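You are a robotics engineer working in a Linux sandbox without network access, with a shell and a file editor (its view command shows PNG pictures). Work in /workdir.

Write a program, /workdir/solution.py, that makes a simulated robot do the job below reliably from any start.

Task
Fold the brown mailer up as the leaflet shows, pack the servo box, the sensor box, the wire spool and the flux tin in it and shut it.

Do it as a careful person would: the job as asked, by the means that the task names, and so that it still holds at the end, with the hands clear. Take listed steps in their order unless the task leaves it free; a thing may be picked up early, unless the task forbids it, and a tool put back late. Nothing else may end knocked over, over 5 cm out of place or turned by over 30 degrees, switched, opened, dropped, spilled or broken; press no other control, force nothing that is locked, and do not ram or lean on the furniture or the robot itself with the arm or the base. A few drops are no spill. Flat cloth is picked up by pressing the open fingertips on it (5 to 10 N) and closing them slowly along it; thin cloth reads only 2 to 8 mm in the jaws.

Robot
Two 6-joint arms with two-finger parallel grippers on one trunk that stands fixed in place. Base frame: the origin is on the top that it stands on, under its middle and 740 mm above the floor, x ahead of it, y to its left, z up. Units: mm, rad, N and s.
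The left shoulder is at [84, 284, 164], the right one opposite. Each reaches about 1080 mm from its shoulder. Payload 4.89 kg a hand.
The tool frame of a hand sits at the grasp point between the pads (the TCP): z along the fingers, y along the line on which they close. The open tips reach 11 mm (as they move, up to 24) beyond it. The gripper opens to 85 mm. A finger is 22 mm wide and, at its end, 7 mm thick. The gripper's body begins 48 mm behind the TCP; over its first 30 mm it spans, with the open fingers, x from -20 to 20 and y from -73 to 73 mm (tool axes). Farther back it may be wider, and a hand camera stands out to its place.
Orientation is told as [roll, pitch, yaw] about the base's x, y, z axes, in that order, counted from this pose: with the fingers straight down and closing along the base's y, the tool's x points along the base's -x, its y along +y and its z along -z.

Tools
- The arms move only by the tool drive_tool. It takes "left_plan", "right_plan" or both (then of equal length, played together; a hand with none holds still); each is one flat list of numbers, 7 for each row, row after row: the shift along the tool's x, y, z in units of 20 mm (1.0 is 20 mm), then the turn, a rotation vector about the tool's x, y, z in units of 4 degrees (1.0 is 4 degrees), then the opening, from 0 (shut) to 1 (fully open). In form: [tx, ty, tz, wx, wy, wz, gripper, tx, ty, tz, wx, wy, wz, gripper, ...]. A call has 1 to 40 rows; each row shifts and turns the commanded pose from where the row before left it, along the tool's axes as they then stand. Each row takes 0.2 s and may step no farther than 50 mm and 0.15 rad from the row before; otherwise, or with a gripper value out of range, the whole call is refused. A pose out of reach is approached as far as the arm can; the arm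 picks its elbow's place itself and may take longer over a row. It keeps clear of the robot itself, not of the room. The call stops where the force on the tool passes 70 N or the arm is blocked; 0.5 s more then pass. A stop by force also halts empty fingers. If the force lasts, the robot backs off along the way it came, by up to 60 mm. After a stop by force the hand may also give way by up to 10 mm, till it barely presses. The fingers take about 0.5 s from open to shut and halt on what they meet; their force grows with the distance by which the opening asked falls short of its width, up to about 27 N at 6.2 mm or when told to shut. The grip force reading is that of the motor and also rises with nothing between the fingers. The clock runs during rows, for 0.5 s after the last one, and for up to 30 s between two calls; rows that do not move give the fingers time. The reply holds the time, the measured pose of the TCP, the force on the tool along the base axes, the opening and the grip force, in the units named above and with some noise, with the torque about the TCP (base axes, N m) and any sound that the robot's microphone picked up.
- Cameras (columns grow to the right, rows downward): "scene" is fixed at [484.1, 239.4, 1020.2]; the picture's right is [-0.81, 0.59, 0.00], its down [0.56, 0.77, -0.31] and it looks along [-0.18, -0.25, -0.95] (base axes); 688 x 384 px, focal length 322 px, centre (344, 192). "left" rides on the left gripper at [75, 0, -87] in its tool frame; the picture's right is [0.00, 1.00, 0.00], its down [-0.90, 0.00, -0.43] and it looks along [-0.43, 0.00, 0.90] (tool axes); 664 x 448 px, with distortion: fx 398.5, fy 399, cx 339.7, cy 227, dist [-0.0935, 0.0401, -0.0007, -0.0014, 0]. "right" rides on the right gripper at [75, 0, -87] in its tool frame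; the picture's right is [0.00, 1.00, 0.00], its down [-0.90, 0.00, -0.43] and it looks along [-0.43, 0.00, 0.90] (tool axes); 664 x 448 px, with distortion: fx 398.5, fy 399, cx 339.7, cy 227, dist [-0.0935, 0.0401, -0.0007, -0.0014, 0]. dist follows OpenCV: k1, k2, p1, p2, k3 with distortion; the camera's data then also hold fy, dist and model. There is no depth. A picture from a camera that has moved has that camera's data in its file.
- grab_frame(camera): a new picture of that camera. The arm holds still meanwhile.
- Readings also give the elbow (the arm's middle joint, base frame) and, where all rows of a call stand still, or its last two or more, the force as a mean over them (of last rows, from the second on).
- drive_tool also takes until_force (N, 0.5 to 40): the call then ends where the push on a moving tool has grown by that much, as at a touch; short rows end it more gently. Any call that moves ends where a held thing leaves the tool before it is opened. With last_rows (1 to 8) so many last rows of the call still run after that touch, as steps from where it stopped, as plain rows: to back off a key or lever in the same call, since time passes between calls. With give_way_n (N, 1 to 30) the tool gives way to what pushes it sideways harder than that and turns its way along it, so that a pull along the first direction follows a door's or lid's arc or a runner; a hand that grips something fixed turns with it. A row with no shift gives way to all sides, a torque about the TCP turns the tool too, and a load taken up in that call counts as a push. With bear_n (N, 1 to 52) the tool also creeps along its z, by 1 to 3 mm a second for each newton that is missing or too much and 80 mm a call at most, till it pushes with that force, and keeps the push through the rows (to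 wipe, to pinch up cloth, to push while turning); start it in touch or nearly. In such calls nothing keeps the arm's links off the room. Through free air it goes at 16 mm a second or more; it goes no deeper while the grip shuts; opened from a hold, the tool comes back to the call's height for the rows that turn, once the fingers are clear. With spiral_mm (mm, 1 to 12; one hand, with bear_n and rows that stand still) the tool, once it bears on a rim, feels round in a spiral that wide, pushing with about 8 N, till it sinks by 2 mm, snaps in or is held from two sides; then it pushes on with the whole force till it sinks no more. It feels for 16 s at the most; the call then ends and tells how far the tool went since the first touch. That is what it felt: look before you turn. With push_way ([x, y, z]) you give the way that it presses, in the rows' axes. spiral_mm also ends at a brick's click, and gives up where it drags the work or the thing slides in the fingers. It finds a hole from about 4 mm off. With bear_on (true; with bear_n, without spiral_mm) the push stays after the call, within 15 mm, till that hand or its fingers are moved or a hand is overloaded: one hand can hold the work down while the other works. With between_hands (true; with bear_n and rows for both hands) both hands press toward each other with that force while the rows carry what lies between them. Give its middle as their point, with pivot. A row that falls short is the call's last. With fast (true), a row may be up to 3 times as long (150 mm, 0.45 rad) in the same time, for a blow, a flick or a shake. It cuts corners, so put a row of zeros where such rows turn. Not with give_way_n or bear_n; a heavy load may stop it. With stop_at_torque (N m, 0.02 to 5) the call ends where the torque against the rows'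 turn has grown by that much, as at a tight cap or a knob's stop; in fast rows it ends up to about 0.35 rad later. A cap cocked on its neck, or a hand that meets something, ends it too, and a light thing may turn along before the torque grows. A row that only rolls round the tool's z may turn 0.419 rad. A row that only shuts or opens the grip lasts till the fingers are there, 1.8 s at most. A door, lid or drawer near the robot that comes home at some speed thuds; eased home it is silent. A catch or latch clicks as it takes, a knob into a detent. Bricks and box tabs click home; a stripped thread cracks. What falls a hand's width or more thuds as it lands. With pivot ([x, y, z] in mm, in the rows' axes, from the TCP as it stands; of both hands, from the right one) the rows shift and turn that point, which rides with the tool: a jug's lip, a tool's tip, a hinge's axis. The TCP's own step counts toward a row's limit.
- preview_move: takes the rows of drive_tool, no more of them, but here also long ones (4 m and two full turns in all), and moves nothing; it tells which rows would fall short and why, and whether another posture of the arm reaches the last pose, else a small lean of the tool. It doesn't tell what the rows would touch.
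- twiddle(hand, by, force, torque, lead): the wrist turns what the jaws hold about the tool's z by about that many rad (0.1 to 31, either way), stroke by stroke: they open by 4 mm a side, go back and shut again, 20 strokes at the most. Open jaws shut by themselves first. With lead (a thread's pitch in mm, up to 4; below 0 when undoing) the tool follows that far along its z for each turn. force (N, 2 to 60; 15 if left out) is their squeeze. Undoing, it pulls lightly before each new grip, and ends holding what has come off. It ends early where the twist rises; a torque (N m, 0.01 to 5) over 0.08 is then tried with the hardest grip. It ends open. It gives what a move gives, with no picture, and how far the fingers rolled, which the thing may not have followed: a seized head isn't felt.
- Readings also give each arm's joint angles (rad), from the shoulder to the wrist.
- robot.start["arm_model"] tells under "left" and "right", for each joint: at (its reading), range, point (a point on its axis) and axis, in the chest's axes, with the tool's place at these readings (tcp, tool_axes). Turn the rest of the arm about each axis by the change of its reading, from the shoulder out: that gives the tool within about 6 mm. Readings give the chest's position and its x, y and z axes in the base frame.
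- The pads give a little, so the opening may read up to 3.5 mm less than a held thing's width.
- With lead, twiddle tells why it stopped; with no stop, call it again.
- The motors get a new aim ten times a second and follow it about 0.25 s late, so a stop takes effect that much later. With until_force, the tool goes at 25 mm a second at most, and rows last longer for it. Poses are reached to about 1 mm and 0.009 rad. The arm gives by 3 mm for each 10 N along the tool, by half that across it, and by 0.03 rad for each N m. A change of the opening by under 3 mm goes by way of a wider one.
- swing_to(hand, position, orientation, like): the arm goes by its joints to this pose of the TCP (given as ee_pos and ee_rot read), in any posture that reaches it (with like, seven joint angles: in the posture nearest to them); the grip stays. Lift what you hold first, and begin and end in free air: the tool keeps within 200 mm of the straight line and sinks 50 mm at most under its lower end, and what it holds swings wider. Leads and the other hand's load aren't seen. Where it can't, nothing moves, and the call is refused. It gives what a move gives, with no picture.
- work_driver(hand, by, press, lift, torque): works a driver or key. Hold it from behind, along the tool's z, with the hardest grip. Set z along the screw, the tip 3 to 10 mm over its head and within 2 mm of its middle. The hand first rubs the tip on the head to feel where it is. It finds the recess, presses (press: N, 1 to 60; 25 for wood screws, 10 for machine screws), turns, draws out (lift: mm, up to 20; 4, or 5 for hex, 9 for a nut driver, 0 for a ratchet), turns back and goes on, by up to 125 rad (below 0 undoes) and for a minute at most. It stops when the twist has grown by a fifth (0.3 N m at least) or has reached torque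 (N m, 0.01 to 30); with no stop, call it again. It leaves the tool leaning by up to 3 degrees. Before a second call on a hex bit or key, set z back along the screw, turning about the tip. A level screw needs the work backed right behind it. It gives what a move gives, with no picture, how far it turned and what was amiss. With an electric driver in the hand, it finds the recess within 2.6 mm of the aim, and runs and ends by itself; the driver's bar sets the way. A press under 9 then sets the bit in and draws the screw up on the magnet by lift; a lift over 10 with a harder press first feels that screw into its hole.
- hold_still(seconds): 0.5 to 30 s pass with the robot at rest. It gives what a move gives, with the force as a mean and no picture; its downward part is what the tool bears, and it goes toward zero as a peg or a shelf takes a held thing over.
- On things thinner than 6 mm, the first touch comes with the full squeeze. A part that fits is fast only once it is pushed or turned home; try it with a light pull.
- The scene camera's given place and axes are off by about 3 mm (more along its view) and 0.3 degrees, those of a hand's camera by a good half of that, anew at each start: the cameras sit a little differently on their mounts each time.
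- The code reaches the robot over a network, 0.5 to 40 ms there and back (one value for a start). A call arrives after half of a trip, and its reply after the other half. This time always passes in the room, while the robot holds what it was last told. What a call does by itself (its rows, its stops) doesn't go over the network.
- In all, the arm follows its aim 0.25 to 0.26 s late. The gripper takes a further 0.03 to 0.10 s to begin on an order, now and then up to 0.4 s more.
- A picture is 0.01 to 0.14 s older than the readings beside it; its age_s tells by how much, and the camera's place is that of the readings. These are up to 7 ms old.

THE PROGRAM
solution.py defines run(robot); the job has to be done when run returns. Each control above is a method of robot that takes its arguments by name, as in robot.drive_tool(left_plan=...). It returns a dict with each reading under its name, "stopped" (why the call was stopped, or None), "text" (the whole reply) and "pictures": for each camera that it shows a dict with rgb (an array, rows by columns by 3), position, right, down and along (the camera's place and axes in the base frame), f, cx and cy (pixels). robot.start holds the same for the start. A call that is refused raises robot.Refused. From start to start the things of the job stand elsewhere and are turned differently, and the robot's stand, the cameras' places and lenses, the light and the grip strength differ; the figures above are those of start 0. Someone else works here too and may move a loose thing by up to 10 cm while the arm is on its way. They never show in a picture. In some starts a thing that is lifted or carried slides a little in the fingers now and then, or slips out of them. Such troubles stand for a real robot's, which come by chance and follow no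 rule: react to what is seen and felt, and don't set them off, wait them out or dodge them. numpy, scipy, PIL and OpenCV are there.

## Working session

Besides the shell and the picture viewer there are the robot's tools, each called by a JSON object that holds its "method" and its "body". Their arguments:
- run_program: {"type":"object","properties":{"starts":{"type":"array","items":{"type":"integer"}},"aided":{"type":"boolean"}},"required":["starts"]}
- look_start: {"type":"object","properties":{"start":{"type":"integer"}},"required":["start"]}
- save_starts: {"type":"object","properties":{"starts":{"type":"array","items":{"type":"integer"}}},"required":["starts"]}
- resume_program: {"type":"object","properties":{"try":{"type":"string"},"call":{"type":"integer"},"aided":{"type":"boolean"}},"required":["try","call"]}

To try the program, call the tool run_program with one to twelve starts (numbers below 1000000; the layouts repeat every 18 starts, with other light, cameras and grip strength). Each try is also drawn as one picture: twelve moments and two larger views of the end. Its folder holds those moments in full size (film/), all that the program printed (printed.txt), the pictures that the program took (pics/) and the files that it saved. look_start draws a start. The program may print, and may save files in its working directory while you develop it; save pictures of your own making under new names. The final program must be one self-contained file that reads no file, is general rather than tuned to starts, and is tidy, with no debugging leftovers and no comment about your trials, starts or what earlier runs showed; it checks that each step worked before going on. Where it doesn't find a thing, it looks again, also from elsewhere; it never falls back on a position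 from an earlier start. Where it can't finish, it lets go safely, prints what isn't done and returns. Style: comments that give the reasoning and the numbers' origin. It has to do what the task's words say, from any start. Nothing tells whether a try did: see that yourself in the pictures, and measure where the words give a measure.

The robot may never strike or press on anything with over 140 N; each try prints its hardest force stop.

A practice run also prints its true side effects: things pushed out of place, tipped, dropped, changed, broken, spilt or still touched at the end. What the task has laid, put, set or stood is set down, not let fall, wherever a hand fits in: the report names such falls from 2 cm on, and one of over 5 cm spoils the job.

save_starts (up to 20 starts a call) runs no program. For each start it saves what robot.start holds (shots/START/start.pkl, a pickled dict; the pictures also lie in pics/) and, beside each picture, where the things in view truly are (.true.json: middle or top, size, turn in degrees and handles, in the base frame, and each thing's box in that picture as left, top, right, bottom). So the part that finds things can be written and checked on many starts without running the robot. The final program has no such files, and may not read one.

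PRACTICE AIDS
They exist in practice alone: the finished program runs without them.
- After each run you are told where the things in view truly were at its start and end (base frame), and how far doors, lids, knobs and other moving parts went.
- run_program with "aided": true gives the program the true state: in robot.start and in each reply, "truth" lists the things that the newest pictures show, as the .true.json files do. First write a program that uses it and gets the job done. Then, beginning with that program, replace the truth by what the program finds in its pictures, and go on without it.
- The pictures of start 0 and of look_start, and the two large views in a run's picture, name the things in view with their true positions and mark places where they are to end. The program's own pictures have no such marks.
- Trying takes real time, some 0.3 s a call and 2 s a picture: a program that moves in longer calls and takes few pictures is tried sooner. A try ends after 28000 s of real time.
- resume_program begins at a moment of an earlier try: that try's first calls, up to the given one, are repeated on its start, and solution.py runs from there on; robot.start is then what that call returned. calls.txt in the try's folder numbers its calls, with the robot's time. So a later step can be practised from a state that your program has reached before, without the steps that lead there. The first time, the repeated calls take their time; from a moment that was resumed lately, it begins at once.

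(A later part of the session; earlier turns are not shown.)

```bash
cd /workdir; sed -n 331,600p src/60_moves.py; cat src/65_places.py src/70_bench.py
```

```text
        near = backed_off(keys[0], 10 * s * EX)
        keys = [backed_off(near, 70), near] + keys + [(_astride(s, y, R, tops[-1][2] - 6, ASTRIDE), R, stages[-1])]
        moves.append(_with_pinch(keys, [wide] * (len(keys) - 1) + [ASTRIDE], s, abs(sideways) / 12 + abs(y) / 12, len(keys) - 2))
    return moves


def double_wall(s):
    return [(name, s) for name in ("outer", "top", "inner", "front ear", "back ear")]


def wall_top_holds(s):
    """Ways to hold the box beside the lid's way: both fingertips press on the outer edge of a double wall."""
    holds = []
    for y, lean, camera in itertools.product((-15, 0, 15), (22, 30), (0, 180)):
        R, out = tool_axes(camera, lean, 90 - 90 * s), turn(s * EY, lean) @ (s * EX)
        holds.append(pressing(np.array([s * (SIDE_X + 0.8), y, BOX_HEIGHT - 0.7]) + 4.5 * out, R, 64.0, (lean - 22) / 10))
    return holds


def tuck_grip(folds, x, sideways, spin):
    """The key at which the fingers, coming over its rim, lie flat on the tuck flap."""
    tuck = fold_up(folds)["tuck"]
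    R = tuck.axes @ turn(EZ, sideways) @ np.column_stack([EX, EZ, -EY]) @ turn(EZ, spin)
    return tuck.at(x, TUCK_Y + 12 + TIP[0] * abs(np.sin(np.radians(sideways)))) - TIP[2] * R[:, 2], R, folds


def tuck_clamps(folds):
    """Ways to keep the lid from swinging, by gripping its tuck flap."""
    keys = [(tuck_grip(folds, x, sideways, spin), abs(sideways) / 25)
            for x, sideways, spin in itertools.product((0, -40, 40), (0, 15, -15, 30, -30), (0, 180))]
    return [Move([backed_off(key, 105), backed_off(key, 60), backed_off(key, 15), key], 48.0, cost=cost, clamps=True)
            for key, cost in keys]


WING_OVERBEND, TUCK_BEND = 158.0, 102.0


def wing_pushes(folds, s):
    """A wing slips past the double wall only if it springs back to no less than a right angle."""
    name = "wing", s
    peak = {**folds, name: WING_OVERBEND}
    stages = [(folds, name, 13)] + stages_of(name, 13, folds, peak, 10) + stages_of(name, 13, peak, sprung_back(peak, folds), 3)
    out, reclined = 90 - 90 * s, turn(EX, (folds["back"] + folds["lid"] - 90) / 2)
    ways = [((s * 132, 180), reclined @ tool_axes(side, lean, out), tool_axes(side, last_lean, out - s * aside), (lean + last_lean - 60) / 40)
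            for lean, last_lean, aside, side in itertools.product((25, 45), (35, 50), (20, 50, 80), range(0, 360, 30))]
    return sweeps(stages, 10, ways, [name], leave=22)


def tuck_bends(folds):
    """The gripped tuck flap is turned about its crease. It is not overbent: its spring is what keeps the lid shut."""
    peak = {**folds, "tuck": TUCK_BEND}
    stages = [folds] + between(folds, peak, 7) + between(peak, sprung_back(peak, folds), 3)
    moves = []
    for x, sideways, spin in itertools.product((0, -30, 30), (0, 20, -20), (0, 180)):
        keys = [tuck_grip(f, x, sideways, spin) for f in stages]
        keys = [backed_off(keys[0], 105), backed_off(keys[0], 60)] + keys + [backed_off(keys[-1], 60), backed_off(keys[-1], 90)]
        moves.append(Move(keys, [48.0] * 3 + [24.0] * (len(keys) - 3), ["tuck"], abs(sideways) / 20 + abs(x) / 40, peak=9))
    return moves


SHUT_OPENING, TUCK_ENTRY = 46.0, 119.0


def lid_sweeps(folds):
    """The front fingertip draws the lid along by its tuck flap, till the rear one bears on the lid. From there
    on the two hold the corner between them at a fixed angle and turn with it: the flap's rim clears the front
    wall only if it is bent by 104 degrees or more. Once it is in, the rear finger presses the lid down alone."""
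    start, stages, moves = folds["lid"], [], []
    corners = [(start, folds["tuck"], 12), (min(start + 14, max(start, 24)), folds["tuck"] + 10, 12)]
    corners += [(max(lid, start), *tuck) for lid, *tuck in ((25, 82, 15), (36, 100, 17), (45, TUCK_ENTRY, 17))]
    corners += [(lid, TUCK_ENTRY, 17) for lid in (54, 62, 70)]
    for first, second in zip(corners, corners[1:]):
        for lid, tuck, overlap in np.linspace(first, second, int(np.ceil(max(second[0] - first[0], 1) / 12)) + 1)[bool(stages):]:
            stages.append(({**folds, "lid": lid, "tuck": tuck}, overlap))
    closing = [({**folds, "lid": lid, "tuck": tuck}, lean) for lid, tuck, lean in ((70, 103, 25), (80, 97, 22), (90, 90, 20))]
    tucks, lids = [fold_up(f)["tuck"] for f, _ in stages], [fold_up(f)["lid"] for f, _ in closing]
    for x, sideways, camera in itertools.product((0, -25, 25), (0, 12, -12), (0, 180)):
        def tool(lean):
            return turn(EY, sideways) @ tool_axes(camera, lean, -90)
        front = -np.sign(tool(0)[1, 1])
        keys = [pushing(f, tuck, (0, 1), (x, TUCK_END), tool(max(f["lid"] - 45, 0)), overlap, False, SHUT_OPENING, front)
                for (f, overlap), tuck in zip(stages, tucks)]
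        keys += [(tip_against(tool(lean), lid.at(x, TUCK_Y - 22, -CARD / 2), lid.axes[:, 2], SHUT_OPENING, -front), tool(lean), f)
                 for (f, lean), lid in zip(closing, lids)]
        near = backed_off(keys[0], 16 * unit(tucks[0].axes[:, 2] * [0, -1, -1]))
        moves.append(Move([backed_off(near, 60), near] + keys + [backed_off(keys[-1], 60 * EZ)], SHUT_OPENING,
                          ["tuck", "lid", "front"], abs(sideways) / 12 + abs(x) / 30))
    return moves


def lid_presses(folds):
    """The shut fingertips follow the lid down, a little behind the tuck flap's crease."""
    stages = [{**folds, "lid": lid, "tuck": 90 + (90 - lid) / 2} for lid in np.linspace(min(folds["lid"], 80) - 6, 90, 5)]
    moves = []
    for camera, lean in itertools.product(range(0, 360, 45), (0, 15, -15)):
        R = tool_axes(camera, lean, camera)
        lids = [fold_up(f)["lid"] for f in stages]
        keys = [(tip_against(R, lid.at(0, TUCK_Y - 20, -CARD / 2), lid.axes[:, 2]), R, f) for lid, f in zip(lids, stages)]
        moves.append(Move([backed_off(keys[0], 50)] + keys, 0.0, ["lid", "tuck"], abs(lean) / 15))
    return moves


def stowings(folds, spot, across, width):
    """Ways to lower a thing, held GRIP_HEIGHT above its foot, to a spot of the floor, with the fingers closing along a heading."""
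    moves = []
    for camera in (across + 90, across - 90):
        key = np.array([*spot, CARD + GRIP_HEIGHT + tip_reach(width)]), tool_axes(camera), folds
        moves.append(Move([backed_off(key, 110), backed_off(key, 70), backed_off(key, 8), key], width + 7, snug=9.0))
    return moves


def tilted(p, R, s):
    """A pose that rides along as the mailer is tipped by 8 degrees to lift one side flap off the table."""
    edge, tip = np.array([-s * SIDE_X, 0, 0]), turn(-s * EY, 8)
    return edge + (p - edge) @ tip.T, tip @ R


def usable(holds, stages, leaning=()):
    """The card slack of holds that come in before some stages, stay through them and leave after them."""
    p, R = np.array([h.p for h in holds]), np.array([h.R for h in holds])
    openings, slack = np.array([h.opening for h in holds]), np.full(len(holds), 1e3)
    for folds, key in [(f, 3) for f in stages[::2]] + [(f, k) for f in (stages[-1], stages[0]) for k in (2, 1, 0)]:
        slabs = {name: slab for name, slab in fold_up(folds).items() if key < 3 or name not in leaning}
        for width in np.unique(openings):
            alive = (slack > 0) & (openings == width)
            slack[alive] = np.minimum(slack[alive], card_slack(slabs, p[alive, key], R[alive, key], width))
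    return slack


def swivel_costs(moves, holds):
    """Fingertips that only press on the blank resist about 1 N m, so they should be in line with the push."""
    def tips(some, key):
        return np.array([m.p[key] + TIP[2] * m.R[key, :, 2] for m in some])

    ways = unit((tips(moves, 2) - tips(moves, 1)) * [1, 1, 0] + 1e-6)
    torques = np.cross(ways[:, None], tips(holds, 3) - tips(moves, 2)[:, None])[..., 2] * [[m.newtons] for m in moves]
    return (torques / 600) ** 2 * [not hold.clamps for hold in holds]


class Choice:
    """Moves of one kind, with their costs and a few of their keys for a first sifting."""

    def __init__(self, moves, costs, keys):
        self.moves, self.costs, self.opening = moves, costs, max(m.opening for m in moves)
        self.p, self.R = np.array([m.p[keys] for m in moves]), np.array([m.R[keys] for m in moves])

    def sift(self, room, mailer, hand, among):
        """Rough merits (minus infinity where a move is ruled out) and the arm's balls."""
        merit, among = np.full(len(self.moves), -np.inf), np.flatnonzero(among)
        q, reach = inverse_kinematics(hand, *mailer.to_base(self.p[among], self.R[among]))
        among, q = among[reach.min(1) > 0], q[reach.min(1) > 0]
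        slack, balls, radii = room.arm_slack(hand, q, self.opening, rough=True)
        merit[among] = comfort(slack.min(1) + 3) - self.costs[among]
        return merit, dict(zip(among, balls)), radii


class Task:
    """The moves of a working hand and, if it needs one, the holds that go with them. Whatever
    does not depend on where the mailer stands is worked out here, once."""

    def __init__(self, moves, holds=(), leaning=(), tilt=0):
        self.held, self.tilt, self.work, self.holds = bool(holds), tilt, None, None
        self.stages, openings, touches = moves[0].folds, moves[0].openings, moves[0].touches
        p, R = np.array([m.p for m in moves]), np.array([m.R for m in moves])
        slack = np.full(len(moves), 1e3)
        for k, folds in enumerate(self.stages):
            alive = slack > 0
            slack[alive] = np.minimum(slack[alive], 
                                      card_slack(fold_up(folds), p[alive, k], R[alive, k], openings[k], touches) + moves[0].snug)
        keys = np.unique(np.linspace(0, len(self.stages) - 1, 5).astype(int))
        self.work = self._choice(moves, slack, keys)
        self.rims = np.array([rim_points(folds) for folds in self.stages])
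        self.swept = np.vstack(self.rims[keys])
        self.ideal = -self.work.costs.min() if self.work else -np.inf
        if holds and self.work:
            self._match_holds(holds, leaning)

    @staticmethod
    def _choice(moves, slack, keys):
        costs = np.array([m.cost for m in moves]) + np.maximum(5 - slack, 0)
        return Choice([m for m, s in zip(moves, slack) if s > 0], costs[slack > 0], keys) if slack.max() > 0 else None

    def shake(self, rng, by):
        """Blur the costs, so that a way that has failed is not chosen over and over."""
        for choice in filter(None, (self.work, self.holds)):
            choice.costs = choice.costs + rng.uniform(-by, by, len(choice.costs))

    def _match_holds(self, holds, leaning):
        self.holds = self._choice(holds, usable(holds, self.stages, leaning), [3])
        if self.holds:
            holder, radii = place_gripper(self.holds.p[:, 0], self.holds.R[:, 0], self.holds.opening, rough=True)
            worker, own = place_gripper(np.array([m.p[::2] for m in self.work.moves]),
                                        np.array([m.R[::2] for m in self.work.moves]), self.work.opening, rough=True)
            self.pair_slack = np.array([ball_gap(w.reshape(-1, 3), np.tile(own, len(w)), holder, radii)
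                                        for w in worker]) - HANDS_GAP + 3
            self.pair_costs = swivel_costs(self.work.moves, self.holds.moves)
            self.ideal = (comfort(self.pair_slack) - self.pair_costs - self.work.costs[:, None] - self.holds.costs).max()

    def staff(self, room, mailer, holding=None, hands=HANDS):
        """The best (merit, hand, move, hold) with the mailer standing so, or None. A hand that
        is already holding the mailer is gladly left where it is."""
        if not self.work or (self.held and not self.holds):
            return None
        if room.card_slack(mailer.origin + self.swept @ mailer.axes.T) < -8:
            return None
        options = [option for hand in hands for option in self._options(room, mailer, hand, holding)]
        options.sort(key=lambda option: -option[0])
        best, checked = None, {}

        def check(hand, move, rims):
            if (hand, move) not in checked:
                p, R = move.entry
                if move.clamps:
                    last = move.p[-1:], move.R[-1:]
                    p, R = (np.concatenate(a) for a in zip((p, R), tilted(*last, self.tilt), last))
                slack, q, balls, radii = room.pose_slack(hand, *mailer.to_base(p, R), move.opening)
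                links = mailer.from_base(balls[:, -len(LINK_RADII):])
                slack = np.minimum(slack, ball_gap(links, LINK_RADII, rims, np.zeros(rims.shape[-2])))
                unbroken = np.abs(np.diff(q, axis=0)).max() < 2  # no joint may wrap round its stop
                checked[hand, move] = (slack.min() if unbroken else -1), balls, radii
            return checked[hand, move]

        for rough, cost, hand, move, hold in options[:30]:
            if best and rough <= best[0] + 1:
                break
            slack, balls, radii = check(hand, move, self.rims)
            merit = comfort(slack) - cost
            if hold and slack > 0:
                hold_slack, hold_balls, hold_radii = check(OTHER[hand], hold, self.swept)
                gaps = np.r_[ball_gap(balls, radii, hold_balls[-1], hold_radii), ball_gap(balls[-1], radii, hold_balls, hold_radii)]
                merit += comfort(hold_slack) + comfort(gaps.min() - HANDS_GAP)
            if np.isfinite(merit) and (best is None or merit > best[0]):
                best = float(merit), hand, move, hold
        return best

    def _options(self, room, mailer, hand, holding):
        """The most promising (rough merit, cost, hand, move, hold) for one working hand."""
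        work, holds = self.work, self.holds
        merit, work_balls, radii = work.sift(room, mailer, hand, np.ones(len(work.moves), bool))
        if not self.held:
            return [(m, work.costs[i], hand, work.moves[i], None) for i, m in enumerate(merit) if np.isfinite(m)]
        fitting = (self.pair_slack[np.isfinite(merit)] > 0).any(0)
        if not fitting.any():
            return []
        tips = mailer.origin + (holds.p[:, 0] + 20 * holds.R[:, 0, :, 2]) @ mailer.axes.T
        hold_merit, hold_balls, _ = holds.sift(room, mailer, OTHER[hand], fitting & (room.on_table(tips) > 35))
        kept = 2.5 * np.array([holding == (OTHER[hand], h) for h in holds.moves])
        pairs = merit[:, None] + hold_merit + kept + comfort(self.pair_slack) - self.pair_costs
        best = np.argsort(-pairs, axis=None)[:200]
        rows, columns = np.unravel_index(best[np.isfinite(pairs.flat[best])], pairs.shape)
        if not len(rows):
            return []
        gaps = ball_gap(np.array([work_balls[i] for i in rows]), radii, np.array([hold_balls[j] for j in columns]), radii).min(1)
        totals = pairs[rows, columns] - comfort(self.pair_slack[rows, columns]) + comfort(gaps - HANDS_GAP + 3)
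        return [(total, work.costs[i] + holds.costs[j] + self.pair_costs[i, j] - kept[j], hand, work.moves[i], holds.moves[j])
                for total, i, j in zip(totals, rows, columns) if np.isfinite(total)]


def comfort(slack):
    """A merit for slack: none of it rules a way out, more than 15 mm brings nothing more."""
    return np.where(slack > 0, np.minimum(slack - 15, 0) / 3, -np.inf)



# ---------------------------------------------------------------------------- choosing a place
GRID = np.array([28.0, 28.0, 15.0])  # steps in x, y and yaw
SWEEP = np.array([1.0, 1.0, 2.0])  # mm that count for one of each


def roominess(place):
    """A merit for keeping the mailer away from the mast and the arms' feet, where little can be done with it."""
    feet = np.hypot(place[0] - ARM_BASE[0], abs(place[1]) + ARM_BASE[1])
    return (min(feet - 310, 0) + min(length(place[:2]) - 250, 0)) / 35


class Places:
    """The places on a grid round the present one to which the mailer can be slid over the table."""

    def __init__(self, room, mailer, grips, holding=None):
        # Fingertips that only press on the card can shift it a little way, and cannot turn it.
        turns, grid = (range(24), GRID) if grips[0].clamps else ([0], GRID / 2)
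        cells = np.array(list(itertools.product(range(-19, 20), range(-19, 20), turns)))
        places = mailer.place + cells * grid
        rims = rim_points(mailer.folds)
        # From a tight spot the mailer may be taken anywhere that is no tighter.
        least = min(0, room.card_slack(mailer.origin + rims @ mailer.axes.T))
        free = room.on_table(places * [1, 1, 0]) >= min(75, room.on_table(mailer.origin))
        for some in (rims[::12], rims):
            chunks = np.array_split(places[free], free.sum() * len(some) // 20000 + 1)
            free[free] = np.concatenate([room.card_slack(placed(chunk, some)[0]) for chunk in chunks]) >= least - 0.01
        cells, self.places = cells[free], places[free]
        index = np.full((41, 41, 24), -1)
        index[tuple(cells.T)] = np.arange(len(cells))
        self.start = index[0, 0, 0]
        steps = np.array([step for step in itertools.product((-1, 0, 1), repeat=3) if step > (0, 0, 0)])
        neighbours = index[tuple(((cells[:, None] + steps) % index.shape).T)].T
        first, step = np.nonzero(neighbours >= 0)
        second, legs = neighbours[first, step], length(steps * grid * SWEEP)[step]
        self.costs, self.ways = np.full(len(cells), np.inf), {}
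        for hand, grip in itertools.product(HANDS, grips):
            if self._slack(room, hand, grip, mailer.place[None], slice(None), False)[0].min() < 0:
                continue
            slack, q = self._slack(room, hand, grip, self.places, [1], True)
            slack = slack.min(1)
            slack[self.start] = max(slack[self.start], 1)
            good = (np.minimum(slack[first], slack[second]) > 0) & (np.abs(q[first, 0] - q[second, 0]).max(1) < 1)
            weights = legs * (1 - comfort(np.maximum(slack[second], 1)))
            graph = csr_matrix((weights[good], (first[good], second[good])), (len(cells),) * 2)
            costs, before = dijkstra(graph, False, self.start, return_predecessors=True)
            costs += 100 * grip.cost + (0 if holding == (hand, grip) else 250)
            self.ways.update({i: (hand, grip, before) for i in np.flatnonzero(costs < self.costs)})
            self.costs = np.minimum(self.costs, costs)

    @staticmethod
    def _slack(room, hand, grip, places, keys, rough):
        p, axes = placed(places, grip.p[keys])
        return room.pose_slack(hand, p, axes[:, None] @ grip.R[keys], grip.opening, rough)[:2]

    def best(self, merit_at, good_enough, tries=150):
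        """The (merit, hand, grip, chain of places) that leads to a place of high merit, or None.
        Places are sampled, near ones first, and later more and more around the best so far."""
        rng, best, untried = np.random.default_rng(0), None, np.isfinite(self.costs)
        for attempt in range(4 * tries):
            if not untried.any() or (best and (best[0] > good_enough or attempt > tries)):
                break
            weights = untried / (self.costs + 100) ** 2
            if best and attempt % 2:
                offsets = self.places - self.places[best[1]]
                offsets[:, 2] = wrap(offsets[:, 2])
                weights = untried / (length(offsets * SWEEP) + 20) ** 6
            i = rng.choice(len(weights), p=weights / weights.sum())
            untried[i] = False
            merit = merit_at(self.places[i]) - self.costs[i] / 500
            if np.isfinite(merit) and (best is None or merit > best[0]):
                best = merit, i
        if best is None:
            return None
        hand, grip, before = self.ways[best[1]]
        chain = [best[1]]
        while chain[-1] != self.start:
            chain.append(before[chain[-1]])
        return best[0], hand, grip, self.places[chain[::-1]]



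# ---------------------------------------------------------------------------- getting about
LOAD_RADIUS = np.array([42.0])  # round the middle of the pads, enough for any of the things to pack


class Bench:
    """The robot at its table: gets the hands about."""

    def __init__(self, robot):
        self.arms = Arms(robot)
        self.room = self.mailer = self.holding = None

    def slack_function(self, hand, opening, alone=False):
        other = self.arms.balls(OTHER[hand])
        other = [part[-len(LINK_RADII):][FIXED_LINKS] for part in other] if alone else other
        card = list(self.mailer.slabs().values()) if self.mailer else []

        def slack_of(q):
            slack, balls, radii = self.room.arm_slack(hand, q, opening)
            near = np.r_[np.ones(len(radii) - len(LINK_RADII), bool), WRIST_LINKS]
            if self.arms.carrying and not self.arms.opening[hand]:
                load = balls[..., :PAD_BALLS, :].mean(-2, keepdims=True)
                slack = np.minimum(slack, slab_gap(card + self.room.things, load, LOAD_RADIUS))
            return np.minimum.reduce([slack, ball_gap(balls, radii, *other) - HANDS_GAP - 6,
                                      slab_gap(card, balls[..., near, :], radii[near]) - 12])
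        return slack_of

    def path_to(self, hand, p, R, opening, alone=False, detours=True):
        goal, reach = inverse_kinematics(hand, p, R)
        slack_of = self.slack_function(hand, max(opening, self.arms.opening[hand]), alone)
        if reach < 0 or slack_of(goal) < -12:
            return None
        return find_path(hand, self.arms.joints(hand), goal, slack_of, detours)

    def travel(self, hand, p, R, opening):
        """Take a hand through free air to a pose; the other arm makes way if need be."""
        path = self.path_to(hand, p, R, opening)
        if path is None and not self.holding:
            wanted = self.path_to(hand, p, R, opening, alone=True)
            if wanted:
                line = np.vstack([joint_line(a, b, 90) for a, b in zip(wanted, wanted[1:])])
                self.park(OTHER[hand], self.room.arm_slack(hand, line, opening, rough=True)[1:])
                path = self.path_to(hand, p, R, opening)
        if path is None:
            raise Trouble(f"the {hand} arm has no free way")
        self.arms.follow(hand, path, opening, rest=2)

    def park(self, hand, *keep_off):
        """Take an arm to the nearest posture that is well clear of some sets of balls."""
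        arms = self.arms
        now, opening = arms.joints(hand), arms.opening[hand]
        balls = np.vstack([np.column_stack([b.reshape(-1, 3), np.resize(r, b.size // 3)]) for b, r in keep_off])
        balls = np.vstack([balls, balls + [0, 0, 70, 0]])  # an arm that hangs just over the other one boxes it in
        balls = balls[np.unique(np.round(balls / 25), axis=0, return_index=True)[1]]

        def gap_at(q):
            own, radii = self.room.arm_slack(hand, q, opening, rough=True)[1:]
            moving = length(own - ARM_BASE * MIRROR[hand] * [1, 1, 0.5]) > 125
            return ball_gap(own[moving], radii[moving], balls[:, :3], balls[:, 3])

        if gap_at(now) > 45:
            return
        p, R = arms.aim[hand]
        rng = np.random.default_rng(1)
        upright = tool_axes(np.degrees(np.arctan2(R[1, 0], R[0, 0])))
        p = p + rng.normal(size=(300, 3)) * [200, 200, 0] + EZ * rng.uniform(0, 350, (300, 1))
        q, reach = inverse_kinematics(hand, p, np.array([R, upright] * 150))
        slack_of = self.slack_function(hand, opening)
        q = q[(reach > 0.05) & (slack_of(q) > 3)]
        gap = np.array([gap_at(posture) for posture in q])
        cost = length((q - now) * JOINT_SWEEP) + 8 * np.maximum(80 - gap, 0) + 15 * np.maximum(20 - slack_of(q), 0)
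        for i in [i for i in np.argsort(cost) if gap[i] > HANDS_GAP + 15][:6]:
            path = find_path(hand, now, q[i], slack_of)
            if path:
                return arms.follow(hand, path)
        raise Trouble(f"the {hand} arm cannot make way")

    def clear_away(self, hand, *keep_off):
        """Park an arm; if the other one has it boxed in, that one draws back first."""
        try:
            self.park(hand, *keep_off)
        except Trouble:
            balls, radii = self.arms.balls(hand)
            self.park(OTHER[hand], (balls, radii + 90))
            self.park(hand, *keep_off)

    def swept(self, hand, move):
        return self.room.pose_slack(hand, *self.mailer.to_base(move.p, move.R), move.opening)[2:]
```

```bash
cd /workdir; cat src/74_work.py
```

```text
# ---------------------------------------------------------------------------- working
HOLD_FORCE, DRAG_FORCE = 37.0, 7.0
DRAG_SHARE, DRAG_STROKE = 0.75, 100.0  # the card follows the fingertips by only this share of their way
DRAG_GRIPS = [hold for hold in ON_FLOOR + ON_LID if hold.cost < 1.5 and abs(hold.p[3, 0] + 18 * hold.R[3, 0, 2]) < 5]
LEANS = (0, 15, -15, 30, -30, 45, -45)
Grasp = collections.namedtuple("Grasp", "merit hand grip opening")


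class Worker(Lookout):
    """Carries moves out."""

    def __init__(self, robot):
        super().__init__(robot)
        self.grasp = None  # the last one with which a thing was taken
        self.barred = []  # places to which the mailer could not be slid from the present one

    def press(self, hand, way, newtons, farthest):
        """Go on that way, by so many mm at most, till the hand presses with this force."""
        arms = self.arms
        z = arms.aim[hand][1][:, 2]
        give = 0.15 * (way + z * (z @ way))  # the arm gives 0.3 mm per N along the tool, half that across
        gone = 0.0
        while gone < farthest:
            missing = newtons + arms.force(hand) @ way
            if missing < 0.15 * newtons:
                return
            step = give * missing if missing < newtons - 3 else way * min(2.5, newtons * give @ way)
            arms.shift(hand, step, step=2, rest=2)
            gone += length(step)
        raise Trouble(f"the {hand} hand met nothing to press on")

    def take_hold(self, hand, hold, *keep_off, newtons=HOLD_FORCE):
        """The other arm first gets clear of the hold and of some more sets of balls."""
        if self.holding == (hand, hold):
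            try:
                return self.park(OTHER[hand], *keep_off) if keep_off else None
            except Trouble:
                pass
        self.let_go()
        arms = self.arms
        self.clear_away(OTHER[hand], self.swept(hand, hold), *keep_off)
        self.travel(hand, *hold.poses(self.mailer, entering=True)[0], hold.opening)
        self.glance(hand)
        poses = hold.poses(self.mailer, entering=True)
        arms.drive(hand, poses[1:3], step=25, rest=1)
        arms.drive(hand, poses[3:], step=5, rest=2)
        self.holding = hand, hold
        if not hold.clamps:
            return self.press(hand, -EZ, newtons, 22)
        arms.drive(hand, [], 0, rest=4)
        if not 1.0 < arms.width(hand) < 14:
            raise Trouble("the fingers missed the card")
        if hold.entry[0] is not hold.p:
            arms.drive(hand, hold.poses(self.mailer)[3:], step=2)
            self.press(hand, -EZ, 7, 6)
            self.mailer = self.mailer.folded({"back": 90.0})

    def let_go(self):
        if self.holding:
            (hand, hold), self.holding = self.holding, None
            poses = hold.poses(self.mailer)
            poses = [(p + (self.arms.aim[hand][0] - poses[3][0]) * [1, 1, 0], R) for p, R in poses]
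            if hold.clamps:
                self.arms.drive(hand, [], hold.opening, rest=3)
            self.arms.drive(hand, poses[2:3], step=4)
            self.arms.drive(hand, poses[1::-1], step=30)

    def retreat(self):
        """After a step that went wrong, each hand leaves the card along its fingers, the holding one last."""
        arms, card = self.arms, list(self.mailer.slabs().values())
        for hand in HANDS:
            p, R = arms.aim[hand]
            if not (self.holding and self.holding[0] == hand) and min(slab_gap(card, *arms.balls(hand)), p[2] - 50) < 20:
                with contextlib.suppress(Trouble):
                    if not arms.opening[hand] and arms.width(hand) > 1 and not arms.carrying:
                        arms.drive(hand, [], arms.width(hand) + 14, rest=3)
                    arms.drive(hand, [(p + 3 * EZ - 15 * R[:, 2], R)], step=4)
                    arms.drive(hand, [(p + 10 * EZ - 80 * R[:, 2], R)], step=15)
        with contextlib.suppress(Trouble):
            self.let_go()

    def in_mailer(self, hand):
        """A hand's aim in the mailer's frame."""
        p, R = self.arms.aim[hand]
        return self.mailer.from_base(p), self.mailer.axes.T @ R

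    def slide(self, hand, grip, chain):
        """Slide the mailer over the table through a chain of places, or drag it a stroke along that."""
        if not grip.clamps:
            chain = chain[np.r_[0, np.cumsum(length(np.diff(chain[:, :2], axis=0)))] < DRAG_STROKE]
            chain = chain[0] + (chain - chain[0]) / DRAG_SHARE
            p, axes = placed(chain, grip.p[[1, 3]])
            chain = chain[:max(np.cumprod(self.room.pose_slack(hand, p, axes[:, None] @ grip.R[[1, 3]], grip.opening)[0].min(1) > -4).sum(), 2)]
        p, axes = placed(chain, grip.p)
        R, rims = axes @ grip.R[3], placed(chain, rim_points(self.mailer.folds))[0]
        passed = self.room.pose_slack(hand, np.vstack([p[:, 3], p[-1]]), np.vstack([R, R[[-1] * 4]]), grip.opening)[2:]
        self.take_hold(hand, grip, passed, (rims, np.full(rims.shape[1], 10.0)), newtons=DRAG_FORCE)
        p, R = self.in_mailer(hand)
        p, R = placed(chain, p[None])[0][:, 0], axes @ R
        if grip.clamps:
            self.arms.drive(hand, zip(p + EZ, R), step=18)
            self.arms.drive(hand, [(p[-1], R[-1])], rest=1)
            self.mailer = self.mailer.moved(*chain[-1])
        else:
            self.arms.drive(hand, zip(p, R), step=2.5, rest=2)
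            self.mailer = self.mailer.moved(*chain[0] + DRAG_SHARE * (chain[-1] - chain[0]))
            self.let_go()
            self.look(place=12.0)

    def grips_to_slide(self):
        """The holds by which the mailer can be slid: first the plainest ones, then all."""
        folds = self.mailer.folds
        if folds["front"] > 70:
            grips = ON_FRONT + [hold for s in SIDES if latched(folds, s) for hold in ON_DOUBLE_WALL[s]]
        else:
            grips = [grip for grip in DRAG_GRIPS if grip.p[3, 1] < LID_Y or folds["back"] < 5]
        grips = [grip for grip, slack in zip(grips, usable(grips, [folds])) if slack > 0]
        plain = [grip for grip in grips if self.holding and grip is self.holding[1]
                 or grip.cost < 0.7 and (abs(grip.p[3, 0]) < 40 or abs(grip.p[3, 1]) < 10)]
        return [some for some in (plain, grips) if some]

    def make_room(self, task, hands=HANDS, elsewhere=False):
        """Slide the mailer to where the hands are less cramped at a task, and from where they can get it
        away again. Returns whether there was such a place."""
        def merit_at(place):
            if any(length((place - other) * SWEEP) < 80 for other in self.barred + [self.mailer.place] * elsewhere):
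                return -np.inf
            return (task.staff(self.room, self.mailer.moved(*place), None, hands) or [-np.inf])[0] + roominess(place)

        def merit_with_exit(place):
            merit = merit_at(place)
            if np.isfinite(merit) and grips[0].clamps:
                p, R = self.mailer.moved(*place).to_base(np.array([g.p for g in grips]), np.array([g.R for g in grips]))
                merit += comfort(max(self.room.pose_slack(hand, p, R, 36.0, True)[0].min(1).max() for hand in HANDS) - 8)
            return merit

        for grips in self.grips_to_slide():
            found = Places(self.room, self.mailer, grips, self.holding).best(merit_with_exit, task.ideal - 3)
            if found and found[0] > merit_at(self.mailer.place) + 1:
                self.barred.append(found[3][-1])
                self.slide(*found[1:])
                self.barred.clear()
                return True
        return False

    def prepare(self, task):
        """Bring the hands into place for a task. Returns the working hand and its move."""
        staffing = task.staff(self.room, self.mailer, self.holding)
        if staffing is None:
            raise Trouble("the hands cannot get at the mailer")
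        _, hand, move, hold = staffing
        if hold:
            self.take_hold(OTHER[hand], hold)
        else:
            self.let_go()
            self.clear_away(OTHER[hand], self.swept(hand, move))
        self.travel(hand, *move.poses(self.mailer)[0], move.openings[0])
        self.glance(hand)
        return hand, move

    def pick(self, hand, move):
        """Start a flat flap by the friction of the fingertips on its rim."""
        arms, mailer = self.arms, self.mailer
        poses = move.poses(mailer)
        (above, R), out = poses[1], mailer.axes @ move.out
        for newtons in move.newtons + np.array([0, 1, 2]):
            arms.drive(hand, poses[1:2], step=25, rest=2)
            # The tips have to bear lightly on the table to meet a rim that is only 3 mm high.
            arms.shift(hand, -EZ * (7.0 + arms.pose(hand)[0][2] - above[2]), step=3, rest=2)
            arms.shift(hand, 0.3 * max(arms.force(hand)[2] - 1.5, 0) * EZ - 6 * out, step=3, rest=2)
            self.press(hand, -out, newtons, 16)
            start = arms.aim[hand][0] * [1, 1, 0] + EZ * (above[2] - 6)
            start, radius = start - out, move.radius - 0.3 * newtons
            angles = np.radians(np.r_[0:6:1.5, 6:move.angle:3, move.angle])
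            arms.drive(hand, [(start + radius * ((np.cos(a) - 1) * out + np.sin(a) * EZ), R) for a in angles], rest=15)
            lifted = length(arms.force(hand)) > 1.8
            arms.drive(hand, poses[3:], step=12)
            if lifted:
                return
        raise Trouble("the flap keeps slipping off the fingertips")

    def push(self, hand, move, dwell=0.0, tilt=0):
        """Push a flap over, hold it there while the crease takes its set, and ease it back. A side flap
        that lies flat is first laid on the fingertips by tilting the mailer."""
        poses = move.poses(self.mailer)
        self.arms.drive(hand, poses[1:2], step=25)
        if tilt:
            holder = self.holding[0]
            level = self.arms.aim[holder]
            self.arms.drive(holder, [self.mailer.to_base(*tilted(*self.in_mailer(holder), tilt))], step=3)
            self.arms.drive(hand, poses[2:3], step=8)
            self.arms.drive(holder, [level], step=3)
        self.arms.drive(hand, poses[2:move.peak + 1], step=8, rest=1)
        self.arms.wait(dwell)
        self.arms.drive(hand, poses[move.peak + 1:-1], step=12)
        self.arms.drive(hand, poses[-1:], step=30)

    def roll(self, hand, move):
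        """Roll a side flap in, squeeze it against the outer wall till its tabs drop into their slots, and press it home."""
        arms, poses = self.arms, move.poses(self.mailer)
        arms.drive(hand, poses[1:2], step=25)
        arms.drive(hand, poses[2:move.peak + 1], step=7)
        arms.wait(3)
        for pose in poses[move.peak + 1:-5]:
            arms.drive(hand, [pose], ASTRIDE, step=5, rest=2)
        (first, R), (last, _), rubbed, above, top, away = poses[-6:]
        # The hand follows the closing fingers, so that the outer one stays on its wall.
        for asked in (27, 20, 13, 6, 0, 0):
            width = max(asked, arms.width(hand) - 7, 10)
            arms.drive(hand, [(last + (first - last) * (width - 11) / (ASTRIDE - 11), R)], asked, rest=2)
        arms.drive(hand, [rubbed], step=2, rest=2)
        # Easing off slowly gives the tabs time to drop.
        for asked in (7, 10.2, ASTRIDE):
            arms.drive(hand, [], asked, rest=3)
        arms.drive(hand, [above], step=20)
        arms.drive(hand, [top], 0, step=4, rest=2)
        arms.shift(hand, -14 * EZ, step=2, rest=2, until_force=25)
        arms.wait(2)
        arms.drive(hand, [above], step=5)
        arms.drive(hand, [away], step=25)

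    def bend(self, hand, move, dwell):
        """Grip a flap, turn it, and let it go where it comes to rest."""
        arms, poses = self.arms, move.poses(self.mailer)
        arms.drive(hand, poses[1:3], step=20, rest=1)
        arms.drive(hand, [], 0, rest=4)
        arms.drive(hand, poses[3:move.peak + 1], step=6)
        arms.wait(dwell)
        arms.drive(hand, poses[move.peak + 1:-2], step=6)
        arms.drive(hand, [], move.openings[-1], rest=3)
        arms.drive(hand, poses[-2:], step=20)

    def tuck_in(self, hand, move):
        """Swing the lid over, feel the tuck flap in behind the front wall, and press the lid down."""
        arms, poses = self.arms, move.poses(self.mailer)
        arms.drive(hand, poses[1:2], step=25)
        arms.drive(hand, poses[2:-6], step=6, rest=1)
        for deeper in (0, 3, 6):
            entry = [(p + deeper * self.mailer.axes @ [0, 0.85, -0.5], R) for p, R in poses[-7:-4]]
            arms.drive(hand, entry[:1], step=3, rest=1)
            if not arms.drive(hand, entry[1:], step=3, rest=1, until_force=10):
                break
        arms.drive(hand, poses[-4:-3], step=4, rest=1)
        self._press_lid(hand, poses[-3:-1], poses[-1])

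    def press_shut(self, hand, move):
        poses = move.poses(self.mailer)
        self.arms.drive(hand, poses[1:2], step=20, rest=1)
        self._press_lid(hand, poses[2:], poses[0])

    def _press_lid(self, hand, poses, away):
        arms = self.arms
        arms.drive(hand, poses + [(poses[-1][0] - 8 * EZ, poses[-1][1])], step=3, rest=2, until_force=18)
        self.press(hand, -EZ, 12, 12)
        arms.wait(12)
        arms.shift(hand, 8 * EZ, step=1.5)
        arms.drive(hand, [away], step=20)

    def best_grasp(self, thing, grips, hands=HANDS):
        """The best Grasp among some grips, or None."""
        near = [other.slab() for other in self.things if other.name != thing.name and other.place is not None]
        near += [slab for slab in self.mailer.slabs().values() if slab.corners()[:, 2].max() > CARD]
        room, options = Room(self.room.table, self.room.walls, [self.leaflet]), []
        for hand, width, spare in itertools.product(hands, {grip[2] for grip in grips}, (20, 9)):
            some = [grip for grip in grips if grip[2] == width]
            p, R = (np.array(part)[:, None] for part in zip(*[thing.gripped(*grip) for grip in some]))
            slack, q, balls, radii = room.pose_slack(hand, p - np.array([0, 30, 65, 100])[:, None] * R[..., 2], R.repeat(4, 1), width + spare)
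            merits = (comfort(slack.min(1) + 2) + comfort(3 * (slab_gap(near, balls, radii).min(1) + 3)) + spare / 10
                      - length((q[:, -1] - self.arms.joints(hand)) * JOINT_SWEEP) / 600)
            options += [Grasp(merit - abs(grip[1]) / 15, hand, grip, width + spare) for merit, grip in zip(merits, some) if np.isfinite(merit)]
        return max(options, default=None)

    def pick_up(self, thing, grips, hand):
        """The thing is sought once more from just above it."""
        arms = self.arms
        for _ in range(3):
            grasp, was = self.best_grasp(thing, grips, [hand]), thing.place
            if grasp is None:
                raise Surprise(f"the {thing.name} is out of this hand's reach")
            p, R = thing.gripped(*grasp.grip)
            self.clear_away(OTHER[hand], self.room.pose_slack(hand, p - np.outer([0, 100], R[:, 2]), np.array([R, R]), grasp.opening)[2:])
            self.travel(hand, p - 100 * R[:, 2], R, grasp.opening)
            if not self.note_things(self.view(hand), [thing]):
                raise Surprise(f"the {thing.name} is gone")
            if length((thing.place - was)[:2]) < 8 and abs(thing.place[2] - was[2]) < 10:
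                break
        p, R = thing.gripped(*grasp.grip)
        arms.drive(hand, [(p - 35 * R[:, 2], R)], step=25)
        if arms.drive(hand, [(p, R)], step=5, rest=1, until_force=8):
            raise Surprise(f"a finger came down on the {thing.name}")
        arms.drive(hand, [], 0, rest=4)
        self.grasp, arms.carrying = grasp, True
        self.check_load(thing)
        arms.drive(hand, [(p + 10 * EZ, R)], step=5)
        arms.drive(hand, [(p + 10 * EZ - 60 * R[:, 2], R)], step=20)

    def set_down(self, thing):
        """Set the thing that a hand carries down at its place on the board or the table."""
        arms, (_, hand, grip, opening) = self.arms, self.grasp
        p, R = thing.gripped(*grip)
        self.travel(hand, p + 10 * EZ - 75 * R[:, 2], R, 0)
        self.check_load(thing)
        arms.drive(hand, [(p + 16 * EZ, R)], step=15)
        arms.drive(hand, [(p - 8 * EZ, R)], step=3, until_force=3)
        arms.carrying = False
        arms.drive(hand, [], opening, rest=3)
        arms.drive(hand, [(p - 100 * R[:, 2], R)], step=15, rest=2)
        self.note_things(self.view(hand), [thing])

    def bring_out(self, thing):
        """A thing close to an arm's foot or to a wall can only be taken by a leaning hand. It is
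        moved to a free spot nearby, from which it can be taken upright."""
        grasp, rng, best = self.best_grasp(thing, thing.grips(LEANS)), np.random.default_rng(3), (-np.inf, None)
        if grasp is None:
            raise Trouble(f"no hand gets at the {thing.name}")
        about = [other.slab() for other in self.things if other is not thing and other.place is not None]
        about += list(self.mailer.slabs().values())
        for shift in rng.normal(size=(400, 3)) * [1, 1, 0.6] * np.linspace(60, 220, 400)[:, None]:
            moved = copy.copy(thing)
            moved.place = thing.place + shift
            around = moved.place * [1, 1, 0] + ring(42, 0, 8)
            feet = {self.support(point) for point in around}
            if feet in ({0.0}, {BOARD_TOP}) and slab_gap(about, around + 10 * EZ, 0) > 8 and self.room.on_table(around).min() > 20:
                moved.foot = feet.pop()
                grasps = self.best_grasp(moved, [grasp.grip], [grasp.hand]), self.best_grasp(moved, thing.grips())
                if all(grasps):
                    best = max(best, (sum(g.merit for g in grasps) - length(shift) / 100, moved), key=lambda spot: spot[0])
            if best[0] > -1:
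                break
        if best[1] is None:
            raise Trouble(f"there is no free spot for the {thing.name}")
        self.pick_up(thing, [grasp.grip], grasp.hand)
        thing.place, thing.foot = best[1].place, best[1].foot
        self.set_down(thing)

    def check_load(self, thing):
        if abs(self.arms.width(self.grasp.hand) - self.grasp.grip[2]) > 4:
            self.arms.carrying = False
            raise Surprise(f"the {thing.name} is not in the fingers")

    def stow(self, hand, move, thing):
        """Lower a thing till it stands on the floor, and let go of it."""
        arms = self.arms
        self.travel(hand, *move.poses(self.mailer)[0], 0)
        self.check_load(thing)
        view = self.glance(hand)
        poses = [(p - thing.slide_in(view, *arms.pose(hand)) * R[:, 0], R) for p, R in move.poses(self.mailer)]
        arms.drive(hand, poses[1:2], step=20)
        if not arms.drive(hand, poses[2:3], step=5, until_force=4):
            arms.shift(hand, -12 * EZ, step=2, until_force=3)
        if arms.pose(hand)[0][2] > poses[3][0][2] + 12:
            raise Surprise(f"something is in the way of the {thing.name}")
        arms.carrying = False
        arms.drive(hand, [], move.opening, rest=3)
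        thing.place, thing.foot = np.r_[self.mailer.origin[:2] + self.mailer.axes[:2, :2] @ thing.spot, self.mailer.yaw], CARD
        arms.shift(hand, 10 * EZ, step=5)
        arms.drive(hand, poses[:1], step=20, rest=2)
        self.note_things(self.view(hand), [thing])
```

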